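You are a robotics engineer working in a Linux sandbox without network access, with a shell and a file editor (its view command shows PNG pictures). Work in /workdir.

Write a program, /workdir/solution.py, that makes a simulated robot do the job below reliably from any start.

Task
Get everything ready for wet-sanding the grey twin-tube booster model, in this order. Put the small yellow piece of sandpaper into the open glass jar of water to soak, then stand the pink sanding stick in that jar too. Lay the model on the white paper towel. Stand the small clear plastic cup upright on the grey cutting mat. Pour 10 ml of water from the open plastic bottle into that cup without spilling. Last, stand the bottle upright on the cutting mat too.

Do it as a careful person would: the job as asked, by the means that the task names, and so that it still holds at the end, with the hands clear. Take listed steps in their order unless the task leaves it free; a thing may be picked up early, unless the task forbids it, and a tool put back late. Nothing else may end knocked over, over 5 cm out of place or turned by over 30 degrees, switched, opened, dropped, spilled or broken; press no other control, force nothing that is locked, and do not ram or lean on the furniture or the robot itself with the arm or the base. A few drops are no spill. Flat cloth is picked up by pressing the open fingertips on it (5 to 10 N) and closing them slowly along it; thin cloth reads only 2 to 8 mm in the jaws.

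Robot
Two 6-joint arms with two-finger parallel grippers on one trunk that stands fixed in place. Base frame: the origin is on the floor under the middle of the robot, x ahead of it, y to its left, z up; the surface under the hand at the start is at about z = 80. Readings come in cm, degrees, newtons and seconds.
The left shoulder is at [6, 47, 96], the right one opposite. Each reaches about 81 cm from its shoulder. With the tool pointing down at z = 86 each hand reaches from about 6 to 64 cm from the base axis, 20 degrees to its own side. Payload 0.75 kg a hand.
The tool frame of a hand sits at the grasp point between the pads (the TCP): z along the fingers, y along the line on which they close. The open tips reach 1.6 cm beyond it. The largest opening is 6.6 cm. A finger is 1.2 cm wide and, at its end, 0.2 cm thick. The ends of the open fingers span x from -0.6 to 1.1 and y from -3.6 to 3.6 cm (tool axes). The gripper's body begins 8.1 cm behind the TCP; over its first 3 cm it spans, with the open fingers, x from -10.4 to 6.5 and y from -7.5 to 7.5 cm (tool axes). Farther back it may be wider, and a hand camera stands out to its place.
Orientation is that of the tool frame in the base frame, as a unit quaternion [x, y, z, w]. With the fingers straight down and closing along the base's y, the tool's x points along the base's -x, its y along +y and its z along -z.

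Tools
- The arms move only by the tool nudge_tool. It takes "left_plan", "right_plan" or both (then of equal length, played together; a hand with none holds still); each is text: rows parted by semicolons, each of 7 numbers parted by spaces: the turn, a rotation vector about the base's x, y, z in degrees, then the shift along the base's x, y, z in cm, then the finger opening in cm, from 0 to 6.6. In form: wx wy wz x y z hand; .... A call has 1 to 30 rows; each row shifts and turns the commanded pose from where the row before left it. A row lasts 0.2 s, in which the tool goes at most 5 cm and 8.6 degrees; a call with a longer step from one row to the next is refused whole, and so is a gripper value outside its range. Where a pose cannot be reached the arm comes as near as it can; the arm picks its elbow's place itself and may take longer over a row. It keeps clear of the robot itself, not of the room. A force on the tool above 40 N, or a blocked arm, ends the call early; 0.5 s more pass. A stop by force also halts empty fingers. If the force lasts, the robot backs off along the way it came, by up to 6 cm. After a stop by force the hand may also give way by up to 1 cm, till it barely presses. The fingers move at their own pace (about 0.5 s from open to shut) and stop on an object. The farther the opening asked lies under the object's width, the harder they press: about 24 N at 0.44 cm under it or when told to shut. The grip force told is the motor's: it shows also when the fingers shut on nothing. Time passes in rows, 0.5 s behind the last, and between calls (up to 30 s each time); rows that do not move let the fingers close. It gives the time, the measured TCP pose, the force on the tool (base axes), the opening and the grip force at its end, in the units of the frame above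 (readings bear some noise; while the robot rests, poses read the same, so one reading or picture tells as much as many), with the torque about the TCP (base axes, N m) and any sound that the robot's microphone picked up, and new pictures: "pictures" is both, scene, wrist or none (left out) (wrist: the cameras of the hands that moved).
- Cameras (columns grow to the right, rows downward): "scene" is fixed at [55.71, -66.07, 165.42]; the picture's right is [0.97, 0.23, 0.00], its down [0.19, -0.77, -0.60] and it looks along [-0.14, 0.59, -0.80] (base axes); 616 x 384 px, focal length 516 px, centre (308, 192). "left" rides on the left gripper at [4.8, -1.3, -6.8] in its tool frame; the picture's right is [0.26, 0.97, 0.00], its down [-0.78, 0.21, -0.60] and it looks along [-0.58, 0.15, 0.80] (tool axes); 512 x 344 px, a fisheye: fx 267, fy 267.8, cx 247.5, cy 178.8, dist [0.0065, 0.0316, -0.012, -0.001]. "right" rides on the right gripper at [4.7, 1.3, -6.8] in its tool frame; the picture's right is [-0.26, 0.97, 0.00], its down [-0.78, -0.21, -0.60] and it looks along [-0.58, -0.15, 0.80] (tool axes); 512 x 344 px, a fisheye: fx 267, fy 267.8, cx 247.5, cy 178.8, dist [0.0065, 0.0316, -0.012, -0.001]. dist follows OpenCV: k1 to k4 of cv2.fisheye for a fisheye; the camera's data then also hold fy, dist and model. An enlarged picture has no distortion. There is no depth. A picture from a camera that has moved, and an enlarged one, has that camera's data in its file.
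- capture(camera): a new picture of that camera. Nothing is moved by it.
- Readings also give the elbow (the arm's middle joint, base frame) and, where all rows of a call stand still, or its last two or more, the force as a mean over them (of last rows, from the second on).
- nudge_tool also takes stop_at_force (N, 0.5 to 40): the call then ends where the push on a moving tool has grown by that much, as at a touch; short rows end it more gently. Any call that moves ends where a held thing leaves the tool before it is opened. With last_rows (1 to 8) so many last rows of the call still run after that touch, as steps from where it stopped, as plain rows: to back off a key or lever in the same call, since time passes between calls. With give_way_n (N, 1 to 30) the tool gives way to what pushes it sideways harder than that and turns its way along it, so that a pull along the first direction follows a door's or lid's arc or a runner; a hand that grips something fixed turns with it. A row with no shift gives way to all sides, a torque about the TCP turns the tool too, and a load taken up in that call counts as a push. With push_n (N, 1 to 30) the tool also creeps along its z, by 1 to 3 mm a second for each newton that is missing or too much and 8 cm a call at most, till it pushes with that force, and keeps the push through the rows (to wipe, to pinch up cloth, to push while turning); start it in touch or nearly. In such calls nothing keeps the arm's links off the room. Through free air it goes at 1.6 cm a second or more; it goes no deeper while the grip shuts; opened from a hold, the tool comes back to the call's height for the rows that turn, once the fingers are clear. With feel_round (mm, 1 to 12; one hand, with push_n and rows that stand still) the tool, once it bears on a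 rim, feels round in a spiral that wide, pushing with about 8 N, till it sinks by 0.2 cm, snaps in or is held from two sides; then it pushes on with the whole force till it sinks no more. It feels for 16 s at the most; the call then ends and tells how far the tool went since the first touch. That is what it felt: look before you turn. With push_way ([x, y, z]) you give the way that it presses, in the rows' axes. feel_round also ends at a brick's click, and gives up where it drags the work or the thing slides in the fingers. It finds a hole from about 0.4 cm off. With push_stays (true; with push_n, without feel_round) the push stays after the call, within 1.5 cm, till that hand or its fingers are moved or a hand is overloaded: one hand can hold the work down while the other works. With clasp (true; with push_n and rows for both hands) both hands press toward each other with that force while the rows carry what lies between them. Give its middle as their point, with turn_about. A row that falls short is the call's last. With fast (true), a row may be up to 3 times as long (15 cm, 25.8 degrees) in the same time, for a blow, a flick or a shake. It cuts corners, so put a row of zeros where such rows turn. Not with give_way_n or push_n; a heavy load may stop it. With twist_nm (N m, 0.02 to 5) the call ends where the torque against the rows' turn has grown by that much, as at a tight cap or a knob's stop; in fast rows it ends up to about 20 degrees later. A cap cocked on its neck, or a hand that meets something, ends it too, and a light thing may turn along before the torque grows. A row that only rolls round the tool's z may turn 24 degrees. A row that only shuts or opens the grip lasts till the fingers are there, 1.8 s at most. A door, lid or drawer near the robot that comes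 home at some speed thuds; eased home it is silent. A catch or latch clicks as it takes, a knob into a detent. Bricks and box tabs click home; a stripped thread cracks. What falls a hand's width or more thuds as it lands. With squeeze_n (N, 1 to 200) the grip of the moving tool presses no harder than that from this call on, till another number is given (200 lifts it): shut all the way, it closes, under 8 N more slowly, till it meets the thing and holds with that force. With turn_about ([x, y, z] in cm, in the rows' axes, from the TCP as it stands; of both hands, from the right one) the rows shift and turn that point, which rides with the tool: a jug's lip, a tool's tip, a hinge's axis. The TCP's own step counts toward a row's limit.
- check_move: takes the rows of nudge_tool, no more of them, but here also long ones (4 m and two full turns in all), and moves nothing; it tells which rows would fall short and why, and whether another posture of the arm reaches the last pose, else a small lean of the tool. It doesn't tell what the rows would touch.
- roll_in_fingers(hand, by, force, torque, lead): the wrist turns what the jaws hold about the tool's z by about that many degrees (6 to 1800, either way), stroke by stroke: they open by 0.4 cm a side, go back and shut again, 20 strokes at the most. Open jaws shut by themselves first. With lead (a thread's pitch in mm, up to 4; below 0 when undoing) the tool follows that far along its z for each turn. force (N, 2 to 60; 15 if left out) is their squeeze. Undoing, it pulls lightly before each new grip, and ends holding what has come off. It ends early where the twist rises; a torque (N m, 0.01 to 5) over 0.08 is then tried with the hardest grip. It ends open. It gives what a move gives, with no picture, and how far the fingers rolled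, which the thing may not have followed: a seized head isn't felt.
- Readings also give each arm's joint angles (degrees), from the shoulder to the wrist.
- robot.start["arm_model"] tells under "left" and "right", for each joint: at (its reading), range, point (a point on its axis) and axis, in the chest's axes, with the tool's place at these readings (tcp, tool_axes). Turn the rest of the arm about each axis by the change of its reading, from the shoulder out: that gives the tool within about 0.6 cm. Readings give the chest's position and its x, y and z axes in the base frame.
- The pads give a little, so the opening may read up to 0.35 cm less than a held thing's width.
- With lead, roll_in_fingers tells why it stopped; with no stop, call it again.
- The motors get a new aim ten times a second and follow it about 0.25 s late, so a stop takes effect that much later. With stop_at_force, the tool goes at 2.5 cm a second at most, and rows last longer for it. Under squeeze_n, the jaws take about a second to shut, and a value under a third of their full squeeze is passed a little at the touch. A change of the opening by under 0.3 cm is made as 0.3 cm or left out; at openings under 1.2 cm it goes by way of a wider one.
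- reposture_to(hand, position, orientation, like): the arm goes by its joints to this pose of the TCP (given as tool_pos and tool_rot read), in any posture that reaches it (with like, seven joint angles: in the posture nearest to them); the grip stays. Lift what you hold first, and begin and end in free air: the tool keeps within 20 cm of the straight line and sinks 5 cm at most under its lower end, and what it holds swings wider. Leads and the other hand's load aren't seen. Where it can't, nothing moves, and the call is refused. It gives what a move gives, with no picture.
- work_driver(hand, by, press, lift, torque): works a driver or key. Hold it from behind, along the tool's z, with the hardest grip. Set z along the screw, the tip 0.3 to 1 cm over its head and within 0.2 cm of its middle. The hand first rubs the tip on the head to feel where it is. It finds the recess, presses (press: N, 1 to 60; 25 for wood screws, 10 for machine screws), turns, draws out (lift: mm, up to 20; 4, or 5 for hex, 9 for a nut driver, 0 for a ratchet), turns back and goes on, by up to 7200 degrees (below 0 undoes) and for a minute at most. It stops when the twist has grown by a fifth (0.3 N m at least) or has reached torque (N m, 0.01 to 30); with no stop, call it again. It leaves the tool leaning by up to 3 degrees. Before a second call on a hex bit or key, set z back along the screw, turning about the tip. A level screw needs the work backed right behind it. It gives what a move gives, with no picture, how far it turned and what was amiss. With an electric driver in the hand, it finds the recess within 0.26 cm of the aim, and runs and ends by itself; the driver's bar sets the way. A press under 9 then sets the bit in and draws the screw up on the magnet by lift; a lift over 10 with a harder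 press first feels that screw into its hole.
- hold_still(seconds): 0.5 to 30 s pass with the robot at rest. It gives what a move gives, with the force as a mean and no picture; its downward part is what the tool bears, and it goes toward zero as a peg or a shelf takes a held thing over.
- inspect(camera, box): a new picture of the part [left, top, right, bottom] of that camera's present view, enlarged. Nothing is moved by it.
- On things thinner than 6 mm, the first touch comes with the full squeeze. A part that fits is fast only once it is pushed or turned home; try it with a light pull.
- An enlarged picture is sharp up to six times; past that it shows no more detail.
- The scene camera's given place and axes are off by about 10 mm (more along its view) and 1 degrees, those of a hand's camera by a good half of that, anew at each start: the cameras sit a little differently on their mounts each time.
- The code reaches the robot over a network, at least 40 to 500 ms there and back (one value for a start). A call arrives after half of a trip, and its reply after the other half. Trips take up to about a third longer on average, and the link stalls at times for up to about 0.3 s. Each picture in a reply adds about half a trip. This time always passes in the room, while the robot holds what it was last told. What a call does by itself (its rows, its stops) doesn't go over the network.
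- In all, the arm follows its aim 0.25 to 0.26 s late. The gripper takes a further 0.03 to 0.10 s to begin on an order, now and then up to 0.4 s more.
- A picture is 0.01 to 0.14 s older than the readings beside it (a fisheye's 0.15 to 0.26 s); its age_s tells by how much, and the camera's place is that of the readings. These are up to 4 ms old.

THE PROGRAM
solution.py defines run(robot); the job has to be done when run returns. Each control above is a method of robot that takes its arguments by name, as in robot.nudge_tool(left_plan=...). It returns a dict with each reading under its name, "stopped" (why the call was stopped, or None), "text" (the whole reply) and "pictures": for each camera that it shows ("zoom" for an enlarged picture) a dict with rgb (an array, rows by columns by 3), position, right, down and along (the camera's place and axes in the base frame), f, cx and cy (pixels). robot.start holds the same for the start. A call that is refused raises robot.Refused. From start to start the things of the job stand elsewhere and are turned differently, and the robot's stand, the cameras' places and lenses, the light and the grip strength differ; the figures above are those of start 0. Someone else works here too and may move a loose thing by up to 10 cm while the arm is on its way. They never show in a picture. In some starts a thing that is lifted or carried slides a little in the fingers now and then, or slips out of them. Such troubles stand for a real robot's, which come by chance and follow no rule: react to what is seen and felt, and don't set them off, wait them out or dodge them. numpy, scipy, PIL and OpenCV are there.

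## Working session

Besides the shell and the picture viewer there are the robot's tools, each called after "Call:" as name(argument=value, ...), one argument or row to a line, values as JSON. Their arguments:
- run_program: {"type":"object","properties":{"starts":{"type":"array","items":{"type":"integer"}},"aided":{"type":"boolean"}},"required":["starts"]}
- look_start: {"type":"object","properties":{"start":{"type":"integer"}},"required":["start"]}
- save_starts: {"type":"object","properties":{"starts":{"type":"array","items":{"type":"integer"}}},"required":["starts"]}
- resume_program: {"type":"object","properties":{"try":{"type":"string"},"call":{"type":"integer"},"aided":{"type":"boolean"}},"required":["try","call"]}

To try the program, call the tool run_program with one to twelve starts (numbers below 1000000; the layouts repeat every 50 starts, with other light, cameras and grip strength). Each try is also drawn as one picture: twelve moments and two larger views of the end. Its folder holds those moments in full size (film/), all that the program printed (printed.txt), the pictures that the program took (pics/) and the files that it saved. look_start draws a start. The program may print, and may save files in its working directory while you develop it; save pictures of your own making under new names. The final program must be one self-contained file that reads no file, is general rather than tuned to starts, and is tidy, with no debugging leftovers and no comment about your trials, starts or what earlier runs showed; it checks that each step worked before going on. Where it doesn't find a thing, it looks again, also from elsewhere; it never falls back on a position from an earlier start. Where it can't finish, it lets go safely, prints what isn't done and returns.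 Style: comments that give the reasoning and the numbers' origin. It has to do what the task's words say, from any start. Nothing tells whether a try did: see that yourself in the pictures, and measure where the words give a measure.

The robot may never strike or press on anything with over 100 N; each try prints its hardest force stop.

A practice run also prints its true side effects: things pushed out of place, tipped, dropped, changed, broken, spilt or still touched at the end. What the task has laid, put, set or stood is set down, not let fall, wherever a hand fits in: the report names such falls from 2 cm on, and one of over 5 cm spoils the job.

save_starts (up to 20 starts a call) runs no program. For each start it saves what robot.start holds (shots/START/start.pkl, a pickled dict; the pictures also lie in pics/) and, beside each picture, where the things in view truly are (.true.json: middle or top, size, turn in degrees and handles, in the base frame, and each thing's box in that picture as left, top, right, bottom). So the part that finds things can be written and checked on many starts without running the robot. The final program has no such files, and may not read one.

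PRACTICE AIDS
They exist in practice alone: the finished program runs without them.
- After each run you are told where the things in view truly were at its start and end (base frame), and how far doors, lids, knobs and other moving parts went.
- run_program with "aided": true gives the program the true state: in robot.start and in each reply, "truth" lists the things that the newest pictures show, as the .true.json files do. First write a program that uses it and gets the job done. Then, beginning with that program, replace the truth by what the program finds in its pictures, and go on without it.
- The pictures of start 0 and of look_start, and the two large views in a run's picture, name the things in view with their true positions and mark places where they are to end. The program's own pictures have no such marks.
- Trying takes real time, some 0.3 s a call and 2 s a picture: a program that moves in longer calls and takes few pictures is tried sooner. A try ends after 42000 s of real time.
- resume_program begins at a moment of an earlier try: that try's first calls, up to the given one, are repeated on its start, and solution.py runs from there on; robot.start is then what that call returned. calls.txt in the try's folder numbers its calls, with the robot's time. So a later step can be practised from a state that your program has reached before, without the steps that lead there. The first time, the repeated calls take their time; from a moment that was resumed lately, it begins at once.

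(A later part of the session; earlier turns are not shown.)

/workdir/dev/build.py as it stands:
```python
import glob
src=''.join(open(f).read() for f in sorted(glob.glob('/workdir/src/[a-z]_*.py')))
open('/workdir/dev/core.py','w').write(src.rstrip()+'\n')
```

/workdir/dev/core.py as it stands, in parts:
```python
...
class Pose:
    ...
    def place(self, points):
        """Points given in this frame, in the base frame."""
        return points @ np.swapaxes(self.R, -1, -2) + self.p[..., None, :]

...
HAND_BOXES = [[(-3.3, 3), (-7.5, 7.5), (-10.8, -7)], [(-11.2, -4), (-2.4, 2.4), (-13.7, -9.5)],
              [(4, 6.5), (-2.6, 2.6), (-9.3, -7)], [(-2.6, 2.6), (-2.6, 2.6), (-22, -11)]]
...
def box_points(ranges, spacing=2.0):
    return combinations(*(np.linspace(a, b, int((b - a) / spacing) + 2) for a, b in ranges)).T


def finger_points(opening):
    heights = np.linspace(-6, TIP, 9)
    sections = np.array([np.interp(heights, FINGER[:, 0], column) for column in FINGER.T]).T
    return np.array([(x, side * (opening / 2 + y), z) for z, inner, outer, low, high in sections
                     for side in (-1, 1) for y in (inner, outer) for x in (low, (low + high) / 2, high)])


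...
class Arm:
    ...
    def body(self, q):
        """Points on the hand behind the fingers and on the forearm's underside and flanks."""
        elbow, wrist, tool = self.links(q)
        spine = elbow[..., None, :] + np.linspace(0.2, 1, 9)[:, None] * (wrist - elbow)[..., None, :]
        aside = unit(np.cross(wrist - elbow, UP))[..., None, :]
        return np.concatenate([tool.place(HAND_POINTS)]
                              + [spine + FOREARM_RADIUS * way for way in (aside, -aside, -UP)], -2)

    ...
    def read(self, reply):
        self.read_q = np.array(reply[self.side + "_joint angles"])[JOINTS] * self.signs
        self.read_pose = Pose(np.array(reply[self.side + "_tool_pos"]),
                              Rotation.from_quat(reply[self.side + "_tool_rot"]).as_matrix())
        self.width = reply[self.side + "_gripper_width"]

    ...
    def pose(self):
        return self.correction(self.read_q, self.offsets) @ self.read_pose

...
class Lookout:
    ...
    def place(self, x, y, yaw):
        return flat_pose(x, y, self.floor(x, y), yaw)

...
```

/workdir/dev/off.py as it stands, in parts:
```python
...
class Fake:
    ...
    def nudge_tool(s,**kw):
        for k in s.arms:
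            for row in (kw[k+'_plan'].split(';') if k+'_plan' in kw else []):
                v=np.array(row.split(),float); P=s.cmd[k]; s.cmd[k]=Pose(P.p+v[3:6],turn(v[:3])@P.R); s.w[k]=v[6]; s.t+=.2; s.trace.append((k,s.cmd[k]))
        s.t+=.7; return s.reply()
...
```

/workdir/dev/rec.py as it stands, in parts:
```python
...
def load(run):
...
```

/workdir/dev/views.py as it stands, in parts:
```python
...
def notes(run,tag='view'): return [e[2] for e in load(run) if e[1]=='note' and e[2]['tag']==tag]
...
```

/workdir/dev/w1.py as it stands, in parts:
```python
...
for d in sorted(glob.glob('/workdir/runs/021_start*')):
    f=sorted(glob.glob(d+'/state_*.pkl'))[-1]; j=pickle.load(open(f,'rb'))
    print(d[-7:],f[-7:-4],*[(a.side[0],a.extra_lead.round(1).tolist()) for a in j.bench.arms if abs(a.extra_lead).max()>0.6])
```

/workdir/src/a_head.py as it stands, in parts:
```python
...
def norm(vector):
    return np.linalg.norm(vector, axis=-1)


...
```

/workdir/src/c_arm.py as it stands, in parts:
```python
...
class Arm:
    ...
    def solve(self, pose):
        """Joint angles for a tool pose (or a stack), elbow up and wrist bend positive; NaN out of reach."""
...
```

```bash
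cd /workdir; python3 -c "
import pickle,numpy as np,cv2
o=pickle.load(open(f'runs/042_start129/shots.pkl','rb'))
ims=[cv2.resize(p['rgb'][190:500,20:420],(480,372),interpolation=cv2.INTER_CUBIC) for p in o]
cv2.imwrite('dev/m.png',np.vstack([np.hstack(ims[k:k+4]) for k in (0,4,8)])[:,:,::-1])"; cat runs/042_start129/calls.txt | tail -15
```

```text
324 480.5 s inspect
325 480.7 s inspect
326 481.0 s inspect
327 481.2 s inspect
328 481.4 s inspect
329 481.7 s inspect
330 481.9 s inspect
331 483.4 s hold_still
332 483.6 s inspect
333 483.8 s inspect
334 484.1 s inspect
335 485.6 s hold_still
336 485.8 s inspect
337 486.0 s inspect
338 486.2 s inspect
```

View /workdir/dev/m.png

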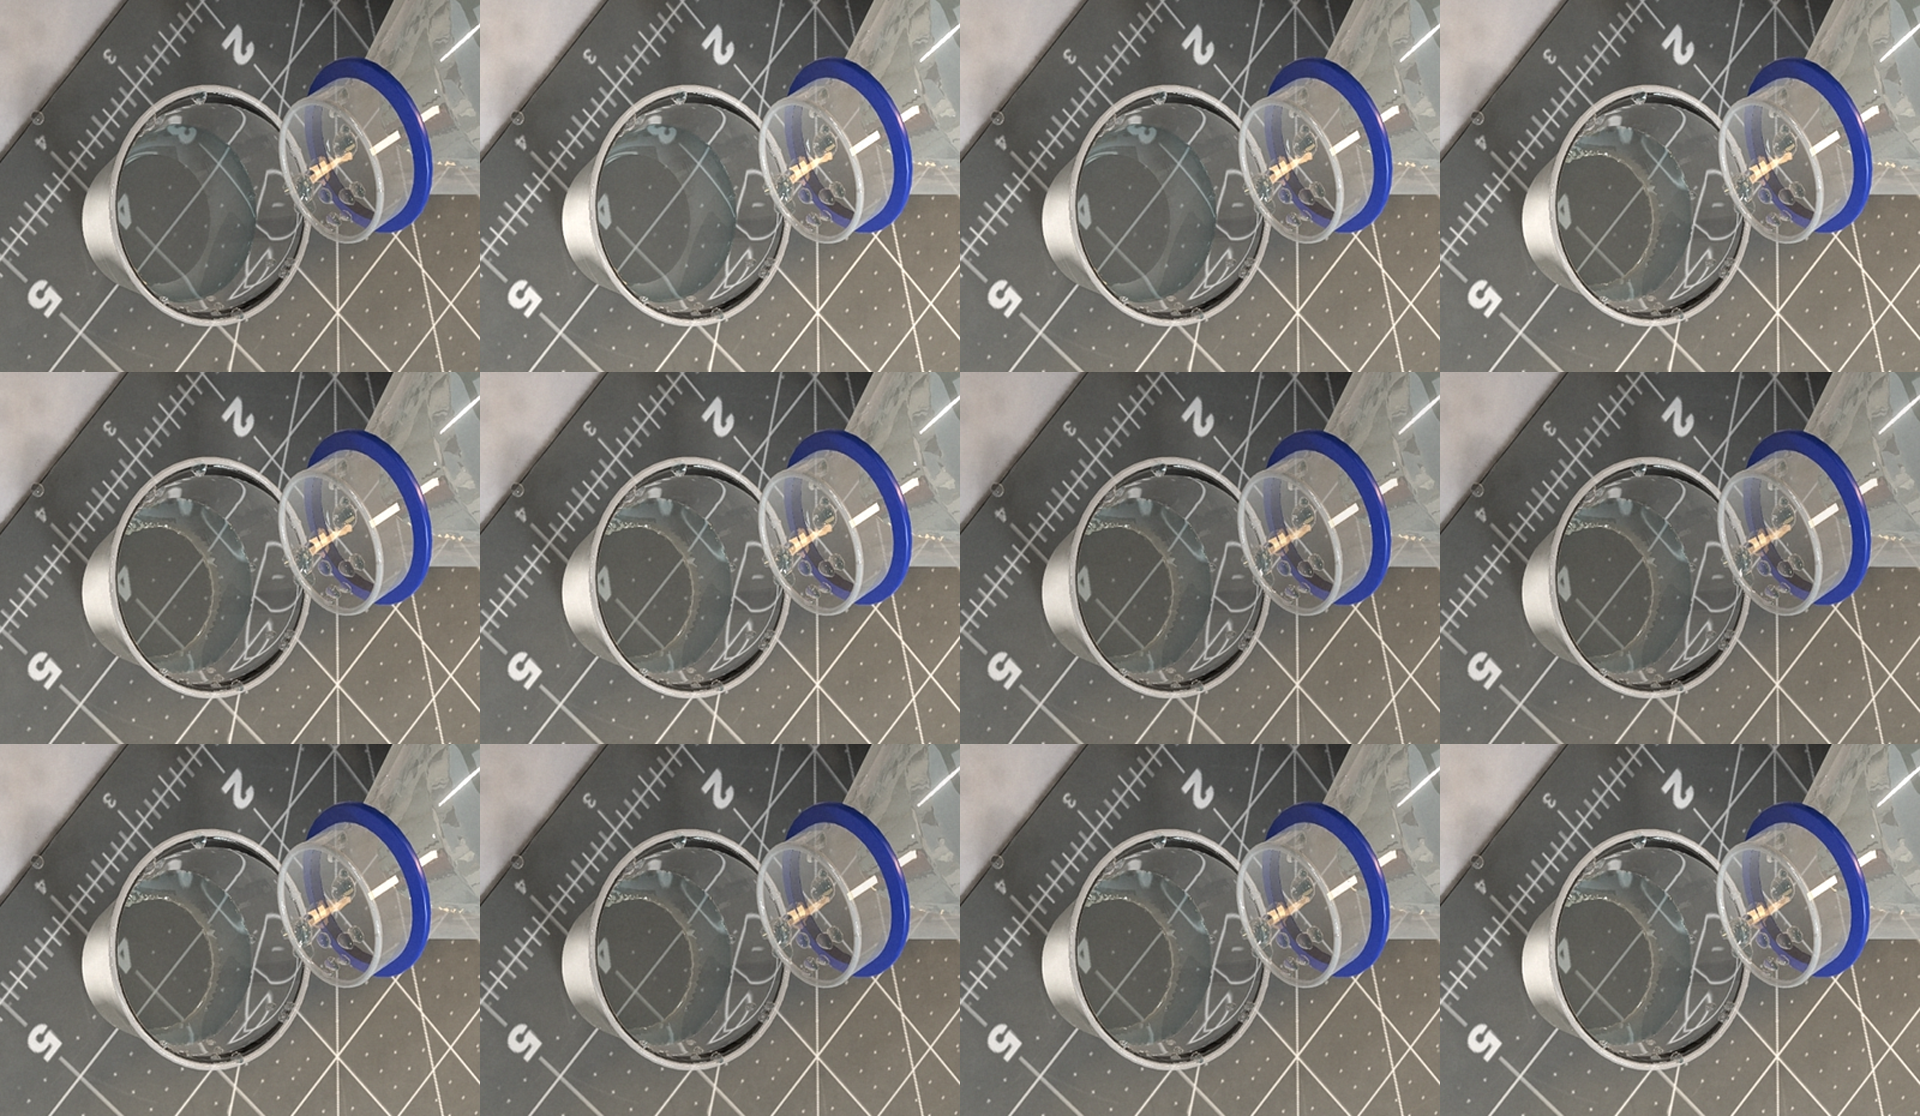

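```bash
cd /workdir; cat > solution.py <<'EOF'
import pickle, numpy as np
from scipy.spatial.transform import Rotation
def run(robot):
    out=[]; wide=[]
    def shot(): out.append(robot.inspect(camera="right", box=[220,20,340,110])['pictures']['zoom'])
    def far(): wide.append(robot.inspect(camera="right", box=[170,0,370,160])['pictures']['zoom'])
    far()
    R=Rotation.from_quat(QUAT).as_matrix(); z=R[:,2]
    t=np.radians(-110); axis=np.cross([0,0,1],[np.cos(t),np.sin(t),0]); k=z@axis; print(z,k)
    def rows(a): return "; ".join("%.4f %.4f %.4f 0 0 0 0"%tuple(z*x/k) for x in a)
    for n in range(2):
        robot.nudge_tool(left_plan=rows([1.6,1.6])); shot(); shot(); shot()
        robot.nudge_tool(left_plan=rows([-3.2])); shot(); shot(); shot(); far()
    pickle.dump((out,wide),open('shots.pkl','wb'))
EOF
python3 - <<'EOF'
import pickle
o=pickle.load(open('/workdir/runs/040_start129/shots.pkl','rb'))['r']
print(o['left_tool_rot'],o['left_tool_pos'],o['left_joint angles'])
open('/workdir/solution.py','a').write('QUAT=%s\n'%o['left_tool_rot'])
EOF
```

```text
[0.574, 0.557, 0.358, 0.483] [62.55, 2.24, 85.99] [47.9, 61.9, 0.0, 54.6, -98.0, 37.2, 30.1]
```

Call:
resume_program(
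  try="035_start129",
  call=307,
)

```text
start 129: the program ran to its end; ended at 469 s after 19 calls; force stops 0; side effects: water bottle tipped; water bottle is still touched; something was spilt; picture: runs/043_start129/film.png
truly, at the start (base frame, cm): curled sandpaper middle [38.5, -21.5, 80.2], its own corners [[38.5, -18.6, 80.0], [35.8, -22.6, 80.0], [38.6, -24.4, 80.0], [41.2, -20.4, 80.0]], 100% lying open; rinse jar middle [46.0, -23.5, 83.7], turned -160.0 degrees; fine sanding stick middle [34.4, -14.7, 80.4], turned 15.0 degrees; twin booster model middle [65.3, -15.3, 81.8], turned -126.0 degrees; paper towel middle [46.0, -42.0, 80.0], its own corners [[37.4, -28.5, 80.3], [39.1, -56.4, 80.1], [54.6, -55.5, 80.0], [52.9, -27.6, 80.3]], 100% lying open; water cup middle [44.1, -4.6, 81.9], turned -40.0 degrees; cutting mat top [72.5, -14.0, 80.2], turned -90.0 degrees; water bottle middle [41.9, 18.5, 88.1], turned 99.0 degrees; unpainted model wing middle [60.0, 17.5, 80.2], turned -95.0 degrees; stirring stick middle [56.5, 27.0, 80.1], turned -87.0 degrees
truly, at the end (base frame, cm): rinse jar middle [46.0, -23.5, 83.7], turned -160.0 degrees; fine sanding stick middle [46.6, -25.0, 87.3], turned 110.0 degrees; twin booster model middle [46.2, -41.9, 81.7], turned -86.0 degrees; paper towel middle [46.0, -42.0, 80.0], its own corners [[37.4, -28.5, 80.4], [39.1, -56.4, 80.1], [54.6, -55.5, 80.0], [52.9, -27.6, 80.3]], 100% lying open; water cup middle [59.1, -6.8, 82.1], turned -3.0 degrees; cutting mat top [72.5, -14.0, 80.2], turned -90.0 degrees; water bottle middle [62.2, 1.6, 86.3], turned -5.0 degrees; black clamp handle middle [67.5, 10.5, 80.7], turned to -0.0 degrees (shut 0.0, open 40.0); spring clamp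 middle [68.7, 11.7, 80.6], turned -52.0 degrees; unpainted model wing middle [60.0, 17.5, 80.2], turned -95.0 degrees; bottle cap middle [79.1, 10.3, 80.5], turned -90.0 degrees; primer jar lid middle [82.8, -1.4, 85.3], turned -73.0 degrees; primer jar middle [82.8, -1.4, 83.0], turned -73.0 degrees; primed model wing middle [71.5, 24.0, 80.2], turned -82.0 degrees; cutting mat middle [72.2, -19.9, 80.1], turned -90.0 degrees; stirring stick middle [56.5, 27.0, 80.1], turned -87.0 degrees
truly, parts that move: black clamp handle turns from 0 (shut) to 40 (open) degrees: -0 at the start, -0 to -0 on the way, -0 at the end
[ 0.94792934 -0.15548883 -0.27794458] 0.9439425184514406
```

```bash
cd /workdir; python3 -c "
import pickle,numpy as np,cv2
o,w=pickle.load(open(f'runs/043_start129/shots.pkl','rb'))
ims=[cv2.resize(p['rgb'][170:510,0:420],(480,388),interpolation=cv2.INTER_CUBIC) for p in o]
cv2.imwrite('dev/m.png',np.vstack([np.hstack(ims[k:k+4]) for k in (0,4,8)])[:,:,::-1])
a=[p['rgb'].astype(np.float32) for p in w]
d=[np.clip(128+(cv2.GaussianBlur(x,(0,0),1)-cv2.GaussianBlur(a[0],(0,0),1))*6,0,255) for x in a[1:]]
cv2.imwrite('dev/m2.png',np.hstack([a[2]]+d)[:,:,::-1].astype(np.uint8))
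"
```

```text
(no output)
```

View /workdir/dev/m.png

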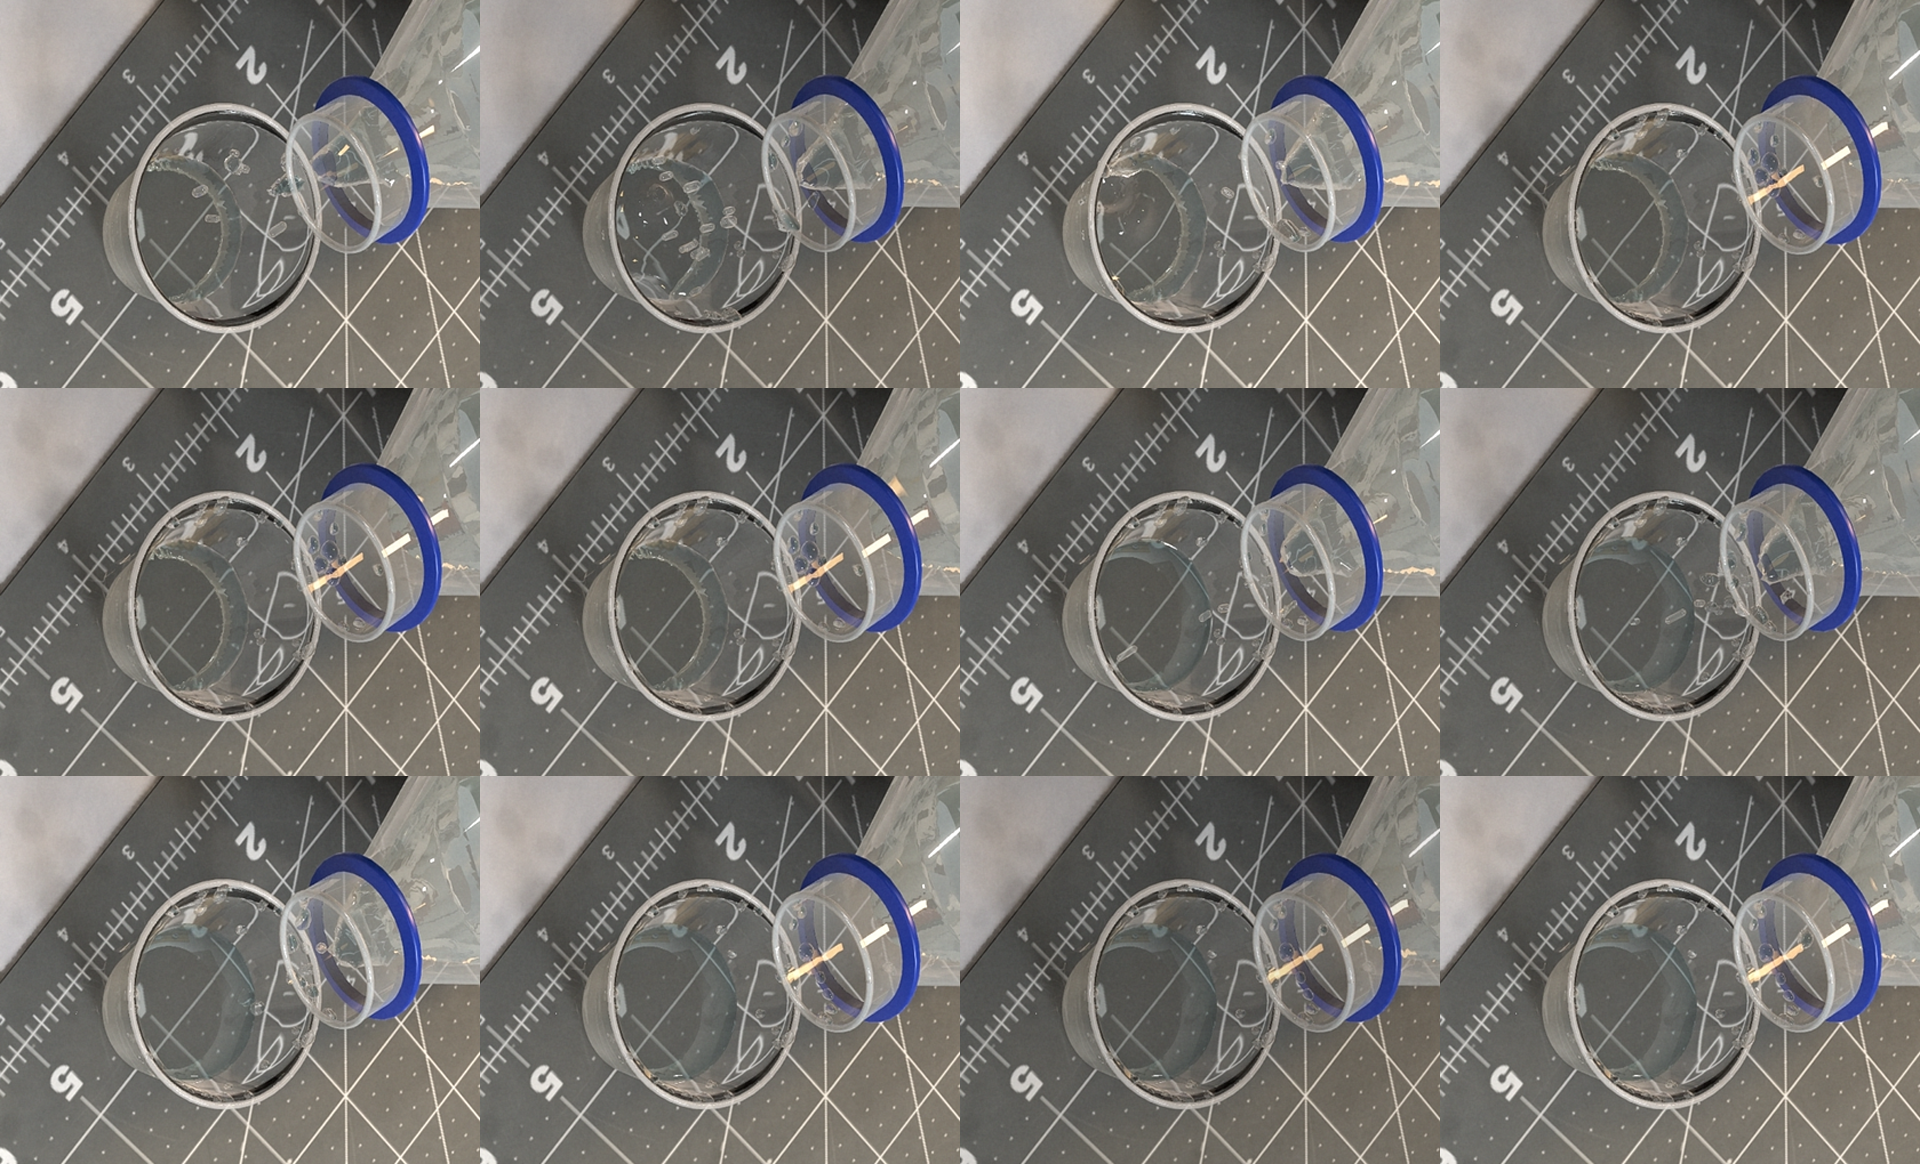

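View /workdir/dev/m2.png

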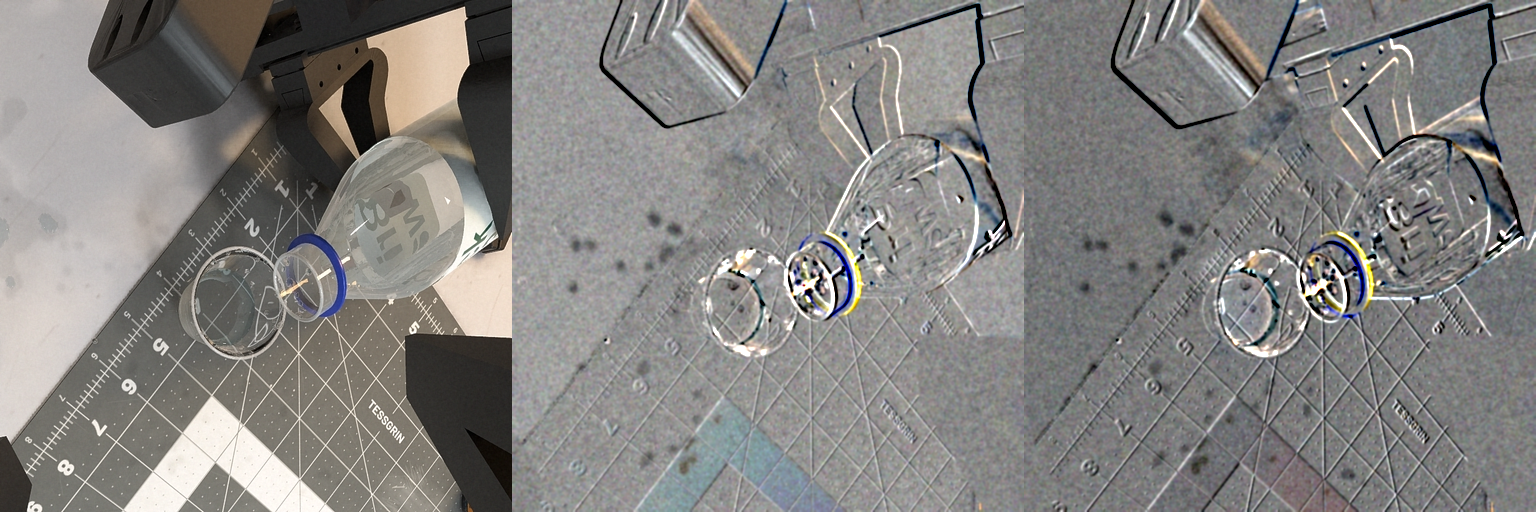

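```bash
cd /workdir/dev; python3 build.py; cat > s1.py <<'EOF'
import pickle, numpy as np, core, harness
from core import *
job=pickle.load(open('../runs/035_start129/state_189.pkl','rb'))
o=pickle.load(open('../runs/040_start129/shots.pkl','rb'))['r']
a=job.bench.left; a.read(o)
print(a.pose.p, a.pose.R)
print('body',a.body(a.q)[:,2].min(),'fingers',a.pose.place(finger_points(5.37))[:,2].min())
for b in HAND_BOXES: print(a.pose.place(box_points(b))[:,2].min())
EOF
python3 s1.py; cat nv.py | head -40; cat y4.py
```

```text
[62.47  2.31 86.09] [[ 0.14  0.28  0.95]
 [ 0.99  0.03 -0.15]
 [-0.07  0.96 -0.27]]
body 80.60991641991939 fingers 82.05330257870304
80.59871342664658
86.65575875678627
85.06018815946571
86.41991629203912
"""show noted views with the fitted outlines: nv.py RUN_START 'python filter on n' cols width"""
from harness import *; from plot import grid
import sys
def read(run):
    d=glob.glob('/workdir/runs/'+run.replace('_','_start'))[0]; out=[]
    with open(d+'/notes.pkl','rb') as f:
        while True:
            try: n=pickle.load(f)
            except EOFError: return out
            n['dir']=d; out.append(n)
import functools
@functools.lru_cache(None)
def files(d):
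    calls=[int(l.split()[0]) for l in open(d+'/log.txt') if ' inspect ' in l and l[0].isdigit()]
    return dict(zip(['%03d_zoom'%c for c in calls],sorted(glob.glob(d+'/pics/*_zoom.png'))[-len(calls):]))
def views(n):
    return [replace(v,rgb=cv2.imread(files(n['dir'])[v.rgb])[...,::-1].astype(np.float32)) if isinstance(v.rgb,str) else v for v in n.get('views',[])]
def bgr(v): return np.ascontiguousarray(np.clip(v.rgb,0,255).astype(np.uint8)[...,::-1])
def draw(im,v,pts,col=(0,0,255),r=1.2):
    for u in v.pixel(np.asarray(pts).reshape(-1,3)):
        if abs(u).max()<5000: cv2.circle(im,(int(round(u[0]*8)),int(round(u[1]*8))),int(r*8),col,-1,cv2.LINE_AA,3)
    return im
def fresh(t):
    return [k for k in KINDS if k.name==t.name and k.size==t.size][0].at(t.pose)
def outline(t): return t.pose.place(np.vstack([e.points for e in fresh(t).outline]))
def tile(im,text,W):
    h,w=im.shape[:2]; s=min(W/w,W*.75/h); im=cv2.resize(im,None,fx=s,fy=s,interpolation=cv2.INTER_AREA); o=np.zeros((int(W*.75)+1,W+1,3),np.uint8); o[:im.shape[0],:im.shape[1]]=im
    cv2.putText(o,text,(4,14),0,.45,(0,0,255),1); return o
def picture(n,v,W,marks=True):
    im=bgr(v)
    for k,c in (('stayed',(0,200,0)),('moved',(0,0,255))):
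        if k in n and marks: draw(im,v,outline(n[k][0]),c)
    if 'spots' in n and marks: draw(im,v,n['spots'],(255,0,0),.7)
    return tile(im,'%s %d %s %s'%(n['dir'].split('start')[1],n['call'],n['tag'],n.get('name','')[-6:]),W)
if __name__=='__main__':
    cols,W=int(sys.argv[3]),int(sys.argv[4]); ims=[]
    for run in sys.argv[1].split(','):
        for n in read(run):
            if eval(sys.argv[2],dict(norm=norm,tag=n['tag'],name=n.get('name',''),call=n['call'],n=n)): ims+=[picture(n,v,W,len(sys.argv)<6) for v in views(n)]
    print(len(ims)); cv2.imwrite('/workdir/dev/m.png',grid(ims[:24],cols))
from nv import *
for run in sys.argv[1].split(','):
    ns=read(run); o=[]; lv=[n for n in ns if n['tag']=='level']
    if not lv: continue
    v=lv[0]['views'][0]; c=lv[0]['thing']; s=c.pose.p+1.5*UP-v.pose.p
    for n in ns:
        if n['tag']=='dip': o.append('%.1f:%.1f'%(n['peak'],n['gain']))
    print(run,'cup',c.pose.p[:2],'slant %.0f d %.0f clear %.2f-%.2f before %.1f'%(np.degrees(np.arccos(-unit(s)[2])),norm(s),min(n['clear'] for n in lv),max(n['clear'] for n in lv),lv[0]['content']),'n',len(o),'|',' '.join(o[-10:]), 't=%.0f'%ns[-1]['t'])
```

```bash
cd /workdir; cp dev/old/solution_034.py solution.py; grep -n ">>" runs/035_start102/log.txt; grep -n -B12 -A8 "stopped" runs/035_start102/log.txt | cut -c1-190 | head -90
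```

```text
31:  >> calibrated on 5 + 6 pictures, to 0.33 px
128:  >> done: sandpaper into the jar
193:  >> done: sanding stick into the jar
263:  >> done: model onto the towel
324:  >> done: cup onto the mat
390:  >> trying again, as the right arm was stopped: stopped in row 3 (right hand): the force on the tool passed its limit at 40 N (the readings are from after the stop); the commanded pose is now the measured one
402:  >> the bottle is 1.3 cm from where it was taken to be
729:  >> poured 10.1 ml
750:  >> done: 10 ml into the cup, bottle onto the mat
376-    # held name=bottle thing=[ 61.44 -12.82  84.41] tool=[ 61.01 -12.2   92.54]
377-236 397.3 real 900 +1.5 inspect scene   
378-237 397.3 real 902 +1.9 inspect right   
379-    # gauge name=bottle thing=[ 61.44 -12.82  84.41] best=[2.43 6.  ] before=0.01 moved=[ 61.45 -12.58  86.82]/0.32
380-238 397.3 real 903 +1.7 inspect scene   
381-239 397.3 real 906 +2.3 inspect left   
382-    # track name=jar thing=[44.03 -3.05 80.  ] stayed=[43.96 -2.83 80.  ]/0.41 moved=[43.96 -2.83 80.  ]/0.41
383-    # track name=cup thing=[55.3  -8.08 80.2 ] stayed=[55.45 -8.01 80.2 ]/0.66 moved=[62.65 -9.58 80.2 ]/0.34
384-240 397.3 real 909 +2.9 inspect left   
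385-    # own name=cup thing=[55.45 -8.01 80.2 ] stayed=[55.38 -8.05 80.2 ]/0.78
386-241 397.3 real 911 +2.0 inspect left   
387-    # level thing=[55.34 -8.   80.2 ] level=1.38 content=10.66 clear=0.96 tilt=0.00
388:242 400.8 real 915 +3.3 nudge_tool  right rows 16 pos [61.54, -13.16, 92.91] F [-32.6, -7.9, 1.1] w 5.27 stopped in row 3 (right hand): the force on the tool passed its limit at 40 N (th
389-243 405.3 real 925 +10.1 nudge_tool  right rows 19 pos [61.81, -13.18, 94.33] F [-33.1, -8.7, 0.9] w 5.27  
390:  >> trying again, as the right arm was stopped: stopped in row 3 (right hand): the force on the tool passed its limit at 40 N (the readings are from after the stop); the commanded pose 
391-244 409.4 real 933 +8.7 nudge_tool  left rows 17 pos [34.3, 11.58, 117.2] F [12.6, -9.5, 7.9] w 6.60  
392-245 413.4 real 942 +8.4 nudge_tool  left rows 16 pos [17.71, 32.82, 117.34] F [7.3, -2.3, 9.9] w 6.60  
393-246 414.3 real 944 +2.4 nudge_tool  right rows 1 pos [61.92, -13.25, 94.29] F [-17.7, -4.4, 1.1] w 5.27  
394:247 415.6 real 947 +2.7 nudge_tool  right rows 21 pos [61.88, -13.6, 95.69] F [-24.5, -7.8, 0.7] w 5.27 stopped in row 3 (right hand): the force on the tool passed its limit at 40 N (the
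395-248 419.5 real 955 +8.3 nudge_tool  right rows 16 pos [61.95, -13.52, 89.46] F [-30.9, -8.4, 3.6] w 5.27  
396-249 421.2 real 959 +3.6 nudge_tool  right rows 4 pos [62.1, -13.45, 89.81] F [-28.3, -7.0, 5.7] w 6.58  
397-250 423.3 real 962 +3.6 nudge_tool  right rows 7 pos [62.44, -19.8, 93.08] F [32.4, 6.0, -6.5] w 6.55  
398-251 428.7 real 969 +6.5 nudge_tool  right rows 23 pos [17.7, -32.49, 117.09] F [7.0, 1.2, 10.9] w 6.55  
399-252 428.7 real 970 +1.1 inspect scene   
400-    # track name=jar thing=[44.03 -3.05 80.  ] stayed=[43.96 -3.12 80.  ]/0.32 moved=[45.4  -6.91 80.  ]/0.33
401-    # track name=bottle thing=[ 62.31 -13.38  80.81] stayed=[ 62.31 -13.38  80.2 ]/0.00 moved=[ 62.16 -14.53  80.2 ]/0.82
402-  >> the bottle is 1.3 cm from where it was taken to be
```

```bash
cd /workdir; grep -n ">>" runs/035_start108/log.txt; grep -n -B28 -A22 "cannot be brought" runs/035_start108/log.txt | cut -c1-170; cd dev; python3 y4.py 035_117,035_129,035_132,035_133,035_119,035_101,035_102,035_104,035_105,035_108,035_113,035_127
```

```text
31:  >> calibrated on 5 + 6 pictures, to 0.31 px
118:  >> done: sandpaper into the jar
190:  >> done: sanding stick into the jar
255:  >> done: model onto the towel
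299:  >> trying again, as the cup cannot be brought to its place as it is held
387:  >> done: cup onto the mat
644:  >> poured 9.6 ml
664:  >> done: 10 ml into the cup, bottle onto the mat
271-    # track name=jar thing=[ 44.   -12.64  80.  ] stayed=[ 43.93 -12.56  80.  ]/0.31 moved=[ 43.92 -12.55  80.  ]/0.31
272-    # track name=cup thing=[35.22 -0.66 80.  ] stayed=[35.14 -0.58 80.  ]/1.01 moved=[35.14 -0.58 80.  ]/1.01
273-171 288.2 real 1042 +3.1 inspect left   
274-    # own name=cup thing=[35.14 -0.58 80.  ] stayed=[35.17 -0.58 80.  ]/0.98
275-172 291.6 real 1045 +3.3 nudge_tool  left rows 4 pos [32.82, -1.65, 88.59] F [1.3, -3.0, 5.5] w 6.59  
276-173 292.5 real 1047 +1.9 nudge_tool  left rows 1 pos [32.85, -1.64, 88.31] F [3.4, -7.9, 4.8] w 6.59  
277-174 292.5 real 1048 +1.1 inspect scene   
278-175 292.5 real 1050 +2.0 inspect left   
279-    # track name=bottle thing=[44.22 13.5  80.  ] stayed=[44.22 13.5  80.  ]/0.74 moved=[44.22 13.5  80.  ]/0.74
280-    # track name=jar thing=[ 44.   -12.64  80.  ] stayed=[ 44.  -12.7  80. ]/0.31 moved=[ 44.  -12.7  80. ]/0.31
281-    # track name=cup thing=[35.17 -0.58 80.  ] stayed=[35.17 -0.51 80.  ]/1.00 moved=[35.17 -0.51 80.  ]/1.00
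282-176 292.5 real 1054 +3.5 inspect left   
283-    # own name=cup thing=[35.17 -0.51 80.  ] stayed=[35.17 -0.51 80.  ]/0.98
284-177 295.9 real 1057 +2.9 nudge_tool  left rows 4 pos [33.93, -1.61, 85.8] F [1.5, -5.1, 5.6] w 6.59  
285-178 296.9 real 1059 +2.1 nudge_tool  left rows 1 pos [33.92, -1.76, 86.07] F [-9.5, 20.4, -0.5] w 6.59  
286-179 297.9 real 1062 +2.1 nudge_tool  left rows 1 pos [33.9, -1.75, 85.98] F [9.8, -19.9, -1.9] w 6.59  
287-180 298.8 real 1063 +2.0 nudge_tool  left rows 1 pos [33.72, -1.63, 85.74] F [9.1, -22.0, -2.8] w 6.59  
288-181 299.8 real 1065 +1.9 nudge_tool  left rows 1 pos [33.76, -1.59, 85.81] F [-6.7, 12.5, 1.0] w 6.59  
289-182 300.8 real 1068 +2.4 nudge_tool  left rows 1 pos [33.91, -1.76, 86.01] F [-8.9, 19.3, 0.8] w 6.59  
290-183 301.8 real 1072 +4.0 nudge_tool  left rows 1 pos [33.94, -1.67, 86.04] F [-9.2, 21.0, -0.5] w 6.59  
291-184 303.5 real 1076 +3.8 nudge_tool  left rows 5 pos [34.77, -1.48, 83.46] F [0.9, -2.2, 4.8] w 6.59  
292-    # at name=cup miss=[ 0.01  0.17 -0.12] thing=[35.17 -0.51 80.  ]
293-185 307.3 real 1100 +24.7 nudge_tool  left rows 6 pos [34.83, -1.33, 83.05] F [0.7, -1.8, 3.6] w 4.00  
294-    # width name=cup width=4.00 side=left
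295-186 309.2 real 1106 +5.8 nudge_tool  left rows 6 pos [34.86, -1.78, 87.94] F [1.5, -1.5, -7.9] w 3.98  
296-187 310.3 real 1109 +3.0 nudge_tool  left rows 1 pos [34.83, -1.8, 88.0] F [-0.5, 4.1, -7.3] w 3.98  
297-    # width name=cup width=3.98 side=left
298-    # held name=cup thing=[35.18 -1.   84.94] tool=[34.88 -0.65 87.89]
299:  >> trying again, as the cup cannot be brought to its place as it is held
300-188 311.3 real 1112 +2.8 nudge_tool  left rows 1 pos [34.82, -1.83, 88.05] F [-0.4, 3.0, -6.8] w 3.98  
301-189 312.3 real 1114 +2.7 nudge_tool  left rows 1 pos [34.77, -1.27, 87.1] F [2.2, -5.2, 5.5] w 3.98  
302-190 313.2 real 1117 +2.5 nudge_tool  left rows 1 pos [34.82, -1.19, 86.94] F [-0.1, -2.8, 5.5] w 3.98  
303-    # width name=cup width=3.98 side=left
304-    # held name=cup thing=[35.17 -0.34 83.9 ] tool=[34.88 -0.05 86.86]
305-191 313.2 real 1119 +1.7 inspect scene   
306-192 313.2 real 1121 +2.4 inspect left   
307-    # track name=bottle thing=[44.22 13.5  80.  ] stayed=[44.22 13.27 80.  ]/0.29 moved=[34.92  0.9  80.  ]/0.18
308-    # track name=jar thing=[ 44.   -12.64  80.  ] stayed=[ 43.85 -12.34  80.  ]/0.30 moved=[ 43.85 -12.34  80.  ]/0.30
309-193 315.6 real 1126 +4.8 nudge_tool  left rows 3 pos [34.86, -1.26, 84.9] F [1.0, -4.1, 4.9] w 3.98  
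310-194 317.4 real 1132 +5.7 nudge_tool  left rows 5 pos [34.91, -1.25, 82.99] F [-1.5, -0.2, 7.0] w 3.98  
311-    # down name=cup miss=[ 0.09  0.08 -0.06]
312-195 319.2 real 1136 +4.3 nudge_tool  left rows 4 pos [34.91, -1.18, 82.62] F [-1.6, 0.6, 3.6] w 6.38  
313-196 321.4 real 1141 +4.4 nudge_tool  left rows 7 pos [32.55, -1.4, 89.15] F [-0.2, 2.8, -8.7] w 6.38  
314-197 325.4 real 1148 +7.7 nudge_tool  left rows 16 pos [30.56, 13.4, 114.69] F [7.8, -14.1, 10.9] w 6.38  
315-198 329.1 real 1156 +7.7 nudge_tool  left rows 15 pos [18.16, 31.72, 116.81] F [1.9, -5.2, 10.6] w 6.38  
316-199 329.1 real 1158 +1.7 inspect scene   
317-    # track name=bottle thing=[44.22 13.5  80.  ] stayed=[44.22 13.5  80.  ]/0.74 moved=[44.22 13.5  80.  ]/0.74
318-    # track name=jar thing=[ 44.   -12.64  80.  ] stayed=[ 43.92 -12.48  80.  ]/0.32 moved=[ 43.92 -12.48  80.  ]/0.32
319-    # track name=cup thing=[35.17 -0.51 80.  ] stayed=[35.17 -0.21 80.  ]/0.36 moved=[34.66 -0.24 80.  ]/0.28
320-200 336.1 real 1172 +13.4 nudge_tool  right rows 24 pos [35.7, -2.31, 100.66] F [1.2, 2.9, 6.7] w 6.59  
321-201 337.1 real 1175 +2.9 nudge_tool  right rows 1 pos [35.68, -2.29, 100.58] F [1.6, 2.0, 6.0] w 6.59  
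035_117 cup [55.    2.84] slant 29 d 26 clear 0.87-0.93 before 10.4 n 33 | 86.6:0.0 87.6:-0.0 88.6:0.1 89.6:0.4 90.6:3.5 90.3:0.8 90.7:1.5 90.9:1.1 91.2:1.5 91.0:2.4 t=512
035_129 cup [58.76 -6.62] slant 26 d 27 clear 0.90-0.93 before 10.3 n 29 | 82.3:0.1 83.4:-0.2 84.5:0.1 85.5:0.1 86.6:1.7 86.7:2.2 86.8:1.2 87.1:2.0 87.0:1.0 87.0:0.9 t=514
035_132 cup [54.37  4.34] slant 24 d 27 clear 0.71-0.92 before 10.3 n 27 | 79.9:0.0 81.1:0.1 82.3:-0.0 83.4:0.0 84.5:-0.0 85.5:-0.0 86.6:0.8 87.6:2.2 87.6:6.1 87.6:1.3 t=559
035_133 cup [54.48  2.5 ] slant 28 d 27 clear 0.89-0.92 before 10.4 n 32 | 85.5:0.0 86.6:-0.0 87.6:0.2 88.6:2.6 88.5:1.1 88.8:2.0 89.0:0.7 89.3:1.2 89.4:1.1 89.3:1.1 t=596
035_119 cup [53.9  -8.19] slant 30 d 33 clear 0.94-0.95 before 10.3 n 33 | 86.6:-0.1 87.6:0.1 88.6:0.1 89.6:1.3 89.9:0.8 90.2:1.9 90.4:1.2 90.7:1.2 90.9:2.6 90.5:1.8 t=597
035_101 cup [ 54.13 -11.92] slant 29 d 33 clear 0.69-0.92 before 10.1 n 36 | 89.6:0.0 90.6:2.2 90.6:1.4 90.9:1.7 91.1:1.1 91.4:1.8 91.3:0.7 91.3:-0.9 91.6:1.4 91.4:1.2 t=501
035_102 cup [55.34 -8.  ] slant 29 d 27 clear 0.93-0.96 before 10.7 n 30 | 83.4:0.0 84.5:0.0 85.5:-0.1 86.6:0.1 87.6:1.8 87.7:3.2 87.5:0.5 87.9:0.5 88.3:2.0 88.1:1.5 t=758
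035_104 cup [55.64 -7.17] slant 27 d 23 clear 0.91-0.94 before 10.2 n 30 | 83.4:-0.0 84.5:-0.0 85.5:0.1 86.6:3.9 86.3:1.0 86.6:1.5 86.8:1.3 86.8:0.8 86.8:0.2 86.9:1.9 t=508
035_105 cup [56.19  3.87] slant 27 d 27 clear 0.92-0.96 before 10.3 n 30 | 83.4:-0.1 84.5:0.1 85.5:-0.0 86.6:-0.1 87.6:0.6 88.6:3.2 88.4:1.3 88.6:1.0 89.0:1.7 88.9:1.8 t=628
035_108 cup [53.11  3.09] slant 26 d 28 clear 0.68-0.96 before 10.5 n 30 | 83.4:0.0 84.5:0.0 85.5:0.3 86.6:2.2 86.6:1.2 86.9:1.5 87.2:2.2 87.2:1.2 87.3:1.5 87.2:0.7 t=642
035_113 cup [58.91 -6.61] slant 26 d 28 clear 0.88-0.92 before 10.2 n 27 | 79.9:-0.1 81.1:0.1 82.3:-0.0 83.4:1.3 83.7:0.8 84.1:1.2 84.3:1.4 84.6:1.3 84.9:2.3 84.6:1.0 t=582
035_127 cup [55.61 -8.16] slant 28 d 28 clear 0.93-0.96 before 10.2 n 34 | 87.6:-0.0 88.6:0.2 89.6:1.4 89.8:2.4 89.9:-0.8 90.1:1.6 90.3:0.3 90.7:2.2 90.6:0.8 90.8:2.4 t=592
```

```bash
cd /workdir/dev; sed -n '325,376p' ../runs/035_start102/log.txt | grep -v inspect | cut -c1-150; cat > s2.py <<'EOF'
from nv import *
import re
rows=[]
for d in sorted(glob.glob('../runs/03[0-5]_start*')):
    if not os.path.exists(d+'/notes.pkl'): continue
    st=sorted(glob.glob(d+'/state_*.pkl'))
    if not st: continue
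    try: job=pickle.load(open(st[0],'rb')); ns=read(d.split('/')[-1].replace('_start','_'))
    except Exception as e: continue
    F={}
    for l in open(d+'/log.txt'):
        m=re.match(r'(\d+) .* (left|right) rows (\d+) pos (\[.*?\]) F (\[.*?\])',l)
        if m: F[int(m[1])]=(m[2],eval(m[4]),eval(m[5]),'stopped' in l)
    for n in ns:
        if n['tag']=='held' and n['call'] in F:
            side,p,f,_=F[n['call']]; a=getattr(job.bench,side); q=a.solve(n['tool'])
            near=max(norm(np.array(F[c][2])) for c in F if F[c][0]==side and norm(np.array(F[c][1])-p)<3 and abs(c-n['call'])<30)
            rows.append((near,d[8:],n['name'],side,q[2]-a.crook,q[4],norm(np.array(f))))
rows.sort(reverse=True)
for r in rows[:30]: print('%.0f %s %s %s elbow %.0f wrist %.0f F %.0f'%r)
import matplotlib; matplotlib.use('Agg')
EOF
python3 s2.py 2>&1 | tail -34
```

```text
    # step name=bottle mat=[ 67.13 -14.71  80.25]
    # track name=bottle thing=[45.3  12.85 80.  ] stayed=[45.3  12.85 80.  ]/0.00 moved=[50.98 -0.81 80.2 ]/0.15
    # track name=jar thing=[44.03 -3.05 80.  ] stayed=[44.03 -2.83 80.  ]/0.24 moved=[45.26 -6.98 80.  ]/0.27
    # track name=cup thing=[55.3  -8.08 80.2 ] stayed=[55.3  -8.08 80.2 ]/0.67 moved=[55.3  -8.08 80.2 ]/0.67
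205 352.5 real 801 +18.0 nudge_tool  right rows 29 pos [40.52, 2.68, 102.16] F [-7.0, -15.0, 0.6] w 6.39  
206 353.3 real 802 +1.4 nudge_tool  right rows 1 pos [40.54, 2.7, 102.18] F [-7.1, -14.1, 1.4] w 6.39  
    # track name=jar thing=[44.03 -3.05 80.  ] stayed=[43.96 -2.76 80.  ]/0.27 moved=[44.68 -5.32 80.  ]/0.28
    # track name=bottle thing=[45.3  12.85 80.  ] stayed=[45.3  12.85 80.  ]/0.80 moved=[45.3  12.85 80.  ]/0.80
    # own name=bottle thing=[45.3  12.85 80.  ] stayed=[45.3  12.85 80.  ]/0.00
208 355.5 real 806 +2.9 nudge_tool  right rows 5 pos [41.61, 4.24, 91.54] F [-7.3, -12.0, 6.0] w 6.39  
209 356.4 real 808 +1.5 nudge_tool  right rows 1 pos [41.65, 4.25, 91.5] F [-7.3, -12.9, 5.5] w 6.39  
    # track name=jar thing=[44.03 -3.05 80.  ] stayed=[43.96 -2.76 80.  ]/0.28 moved=[43.96 -2.76 80.  ]/0.28
    # track name=bottle thing=[45.3  12.85 80.  ] stayed=[45.3  12.85 80.  ]/0.80 moved=[45.3  12.85 80.  ]/0.80
    # own name=bottle thing=[45.3  12.85 80.  ] stayed=[45.26 12.78 80.  ]/0.68
213 359.1 real 816 +2.8 nudge_tool  right rows 5 pos [43.6, 7.79, 89.97] F [-10.0, -15.2, 2.1] w 6.39  
214 359.9 real 817 +1.2 nudge_tool  right rows 1 pos [43.61, 7.82, 89.98] F [-10.1, -14.1, 5.1] w 6.39  
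    # track name=jar thing=[44.03 -3.05 80.  ] stayed=[43.96 -2.76 80.  ]/0.26 moved=[43.96 -2.76 80.  ]/0.26
    # track name=bottle thing=[45.3  12.84 80.  ] stayed=[45.3  12.84 80.  ]/0.80 moved=[45.3  12.84 80.  ]/0.80
    # own name=bottle thing=[45.3  12.84 80.  ] stayed=[45.27 12.73 80.  ]/0.73
218 363.1 real 826 +3.1 nudge_tool  right rows 6 pos [45.17, 10.29, 88.9] F [-11.5, -17.2, 3.9] w 6.39  
219 364.0 real 827 +1.4 nudge_tool  right rows 1 pos [45.26, 10.46, 89.31] F [-1.4, -2.1, -9.8] w 6.39  
220 364.9 real 828 +1.4 nudge_tool  right rows 1 pos [45.22, 10.42, 89.48] F [12.9, 18.6, -7.9] w 6.39  
221 365.9 real 830 +1.6 nudge_tool  right rows 1 pos [45.06, 10.27, 88.74] F [-0.1, 0.4, 5.2] w 6.39  
222 366.8 real 832 +1.6 nudge_tool  right rows 1 pos [45.24, 10.33, 89.77] F [1.5, 4.1, -8.6] w 6.39  
223 367.7 real 833 +1.3 nudge_tool  right rows 1 pos [45.44, 10.28, 89.22] F [-11.2, -14.7, 5.8] w 6.42  
224 368.7 real 835 +1.9 nudge_tool  right rows 1 pos [45.33, 10.11, 88.87] F [12.7, 17.3, -9.3] w 6.42  
225 371.0 real 839 +4.6 nudge_tool  right rows 8 pos [46.16, 12.68, 88.47] F [-10.8, -20.3, 4.9] w 6.42  
    # at name=bottle miss=[-0.21  0.22  0.05] thing=[45.31 12.8  80.  ]
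226 373.5 real 846 +6.3 nudge_tool  right rows 6 pos [46.05, 12.83, 88.45] F [-8.4, -17.5, 4.5] w 5.27  
    # width name=bottle width=5.27 side=right
227 375.7 real 850 +4.6 nudge_tool  right rows 7 pos [46.29, 12.46, 91.63] F [7.0, 18.1, -12.1] w 5.27  
228 376.6 real 853 +2.1 nudge_tool  right rows 1 pos [46.3, 12.45, 91.65] F [7.1, 16.9, -12.7] w 5.27  
    # width name=bottle width=5.27 side=right
    # held name=bottle thing=[45.53 12.33 83.2 ] tool=[45.47 13.12 91.67]
    # gauge name=bottle thing=[45.53 12.33 83.2 ] best=[ 0.34 -1.19] before=0.00 moved=[45.53 12.33 83.54]/0.79
231 382.4 real 867 +11.0 nudge_tool  right rows 22 pos [49.71, 0.74, 97.54] F [-14.9, -11.3, 1.2] w 5.27  
232 387.2 real 877 +10.5 nudge_tool  right rows 21 pos [61.56, -12.9, 93.14] F [-33.5, -9.8, 0.9] w 5.27  
233 392.1 real 887 +9.3 nudge_tool  left rows 18 pos [35.27, 10.98, 115.54] F [-11.3, 8.7, -8.2] w 6.60  
234 396.4 real 896 +9.2 nudge_tool  left rows 18 pos [51.66, 0.39, 98.34] F [4.1, -2.9, 5.6] w 6.60  
235 397.3 real 898 +1.9 nudge_tool  right rows 1 pos [61.57, -12.76, 93.11] F [-16.3, -4.6, 1.6] w 5.27  
    # width name=bottle width=5.27 side=right
    # held name=bottle thing=[ 61.44 -12.82  84.41] tool=[ 61.01 -12.2   92.54]
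36 032_start72 cup right elbow 24 wrist 75 F 31
36 035_start117 sandpaper right elbow 38 wrist 75 F 8
35 035_start104 bottle left elbow 35 wrist 37 F 9
35 035_start102 bottle right elbow 26 wrist 77 F 17
34 032_start73 cup right elbow 32 wrist 75 F 30
33 035_start132 cup left elbow 29 wrist 67 F 19
32 032_start75 sanding stick left elbow 38 wrist 41 F 31
31 032_start81 cup right elbow 40 wrist 52 F 30
31 032_start81 bottle right elbow 41 wrist 59 F 13
31 035_start108 cup left elbow 28 wrist 68 F 31
30 035_start105 model right elbow 40 wrist 51 F 13
30 035_start129 bottle left elbow 46 wrist 17 F 22
30 035_start113 bottle left elbow 46 wrist 21 F 23
30 032_start78 cup right elbow 30 wrist 76 F 29
30 035_start117 sanding stick left elbow 43 wrist 86 F 28
30 035_start104 bottle left elbow 50 wrist 25 F 27
29 035_start104 cup right elbow 43 wrist 54 F 22
29 035_start102 cup right elbow 33 wrist 65 F 28
29 035_start113 bottle left elbow 59 wrist 25 F 17
29 032_start73 sanding stick left elbow 43 wrist 50 F 7
29 032_start80 model right elbow 39 wrist 41 F 11
28 035_start117 cup left elbow 41 wrist 48 F 27
28 032_start81 cup right elbow 47 wrist 77 F 10
28 032_start75 model right elbow 43 wrist 39 F 9
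28 032_start71 sanding stick right elbow 41 wrist 80 F 9
28 031_start2 sanding stick left elbow 45 wrist 42 F 23
28 035_start101 cup right elbow 36 wrist 73 F 28
28 035_start117 sandpaper right elbow 62 wrist 91 F 6
28 035_start113 cup right elbow 43 wrist 73 F 9
Traceback (most recent call last):
  File "/workdir/dev/s2.py", line 21, in <module>
    import matplotlib; matplotlib.use('Agg')
    ^^^^^^^^^^^^^^^^^
ModuleNotFoundError: No module named 'matplotlib'
```

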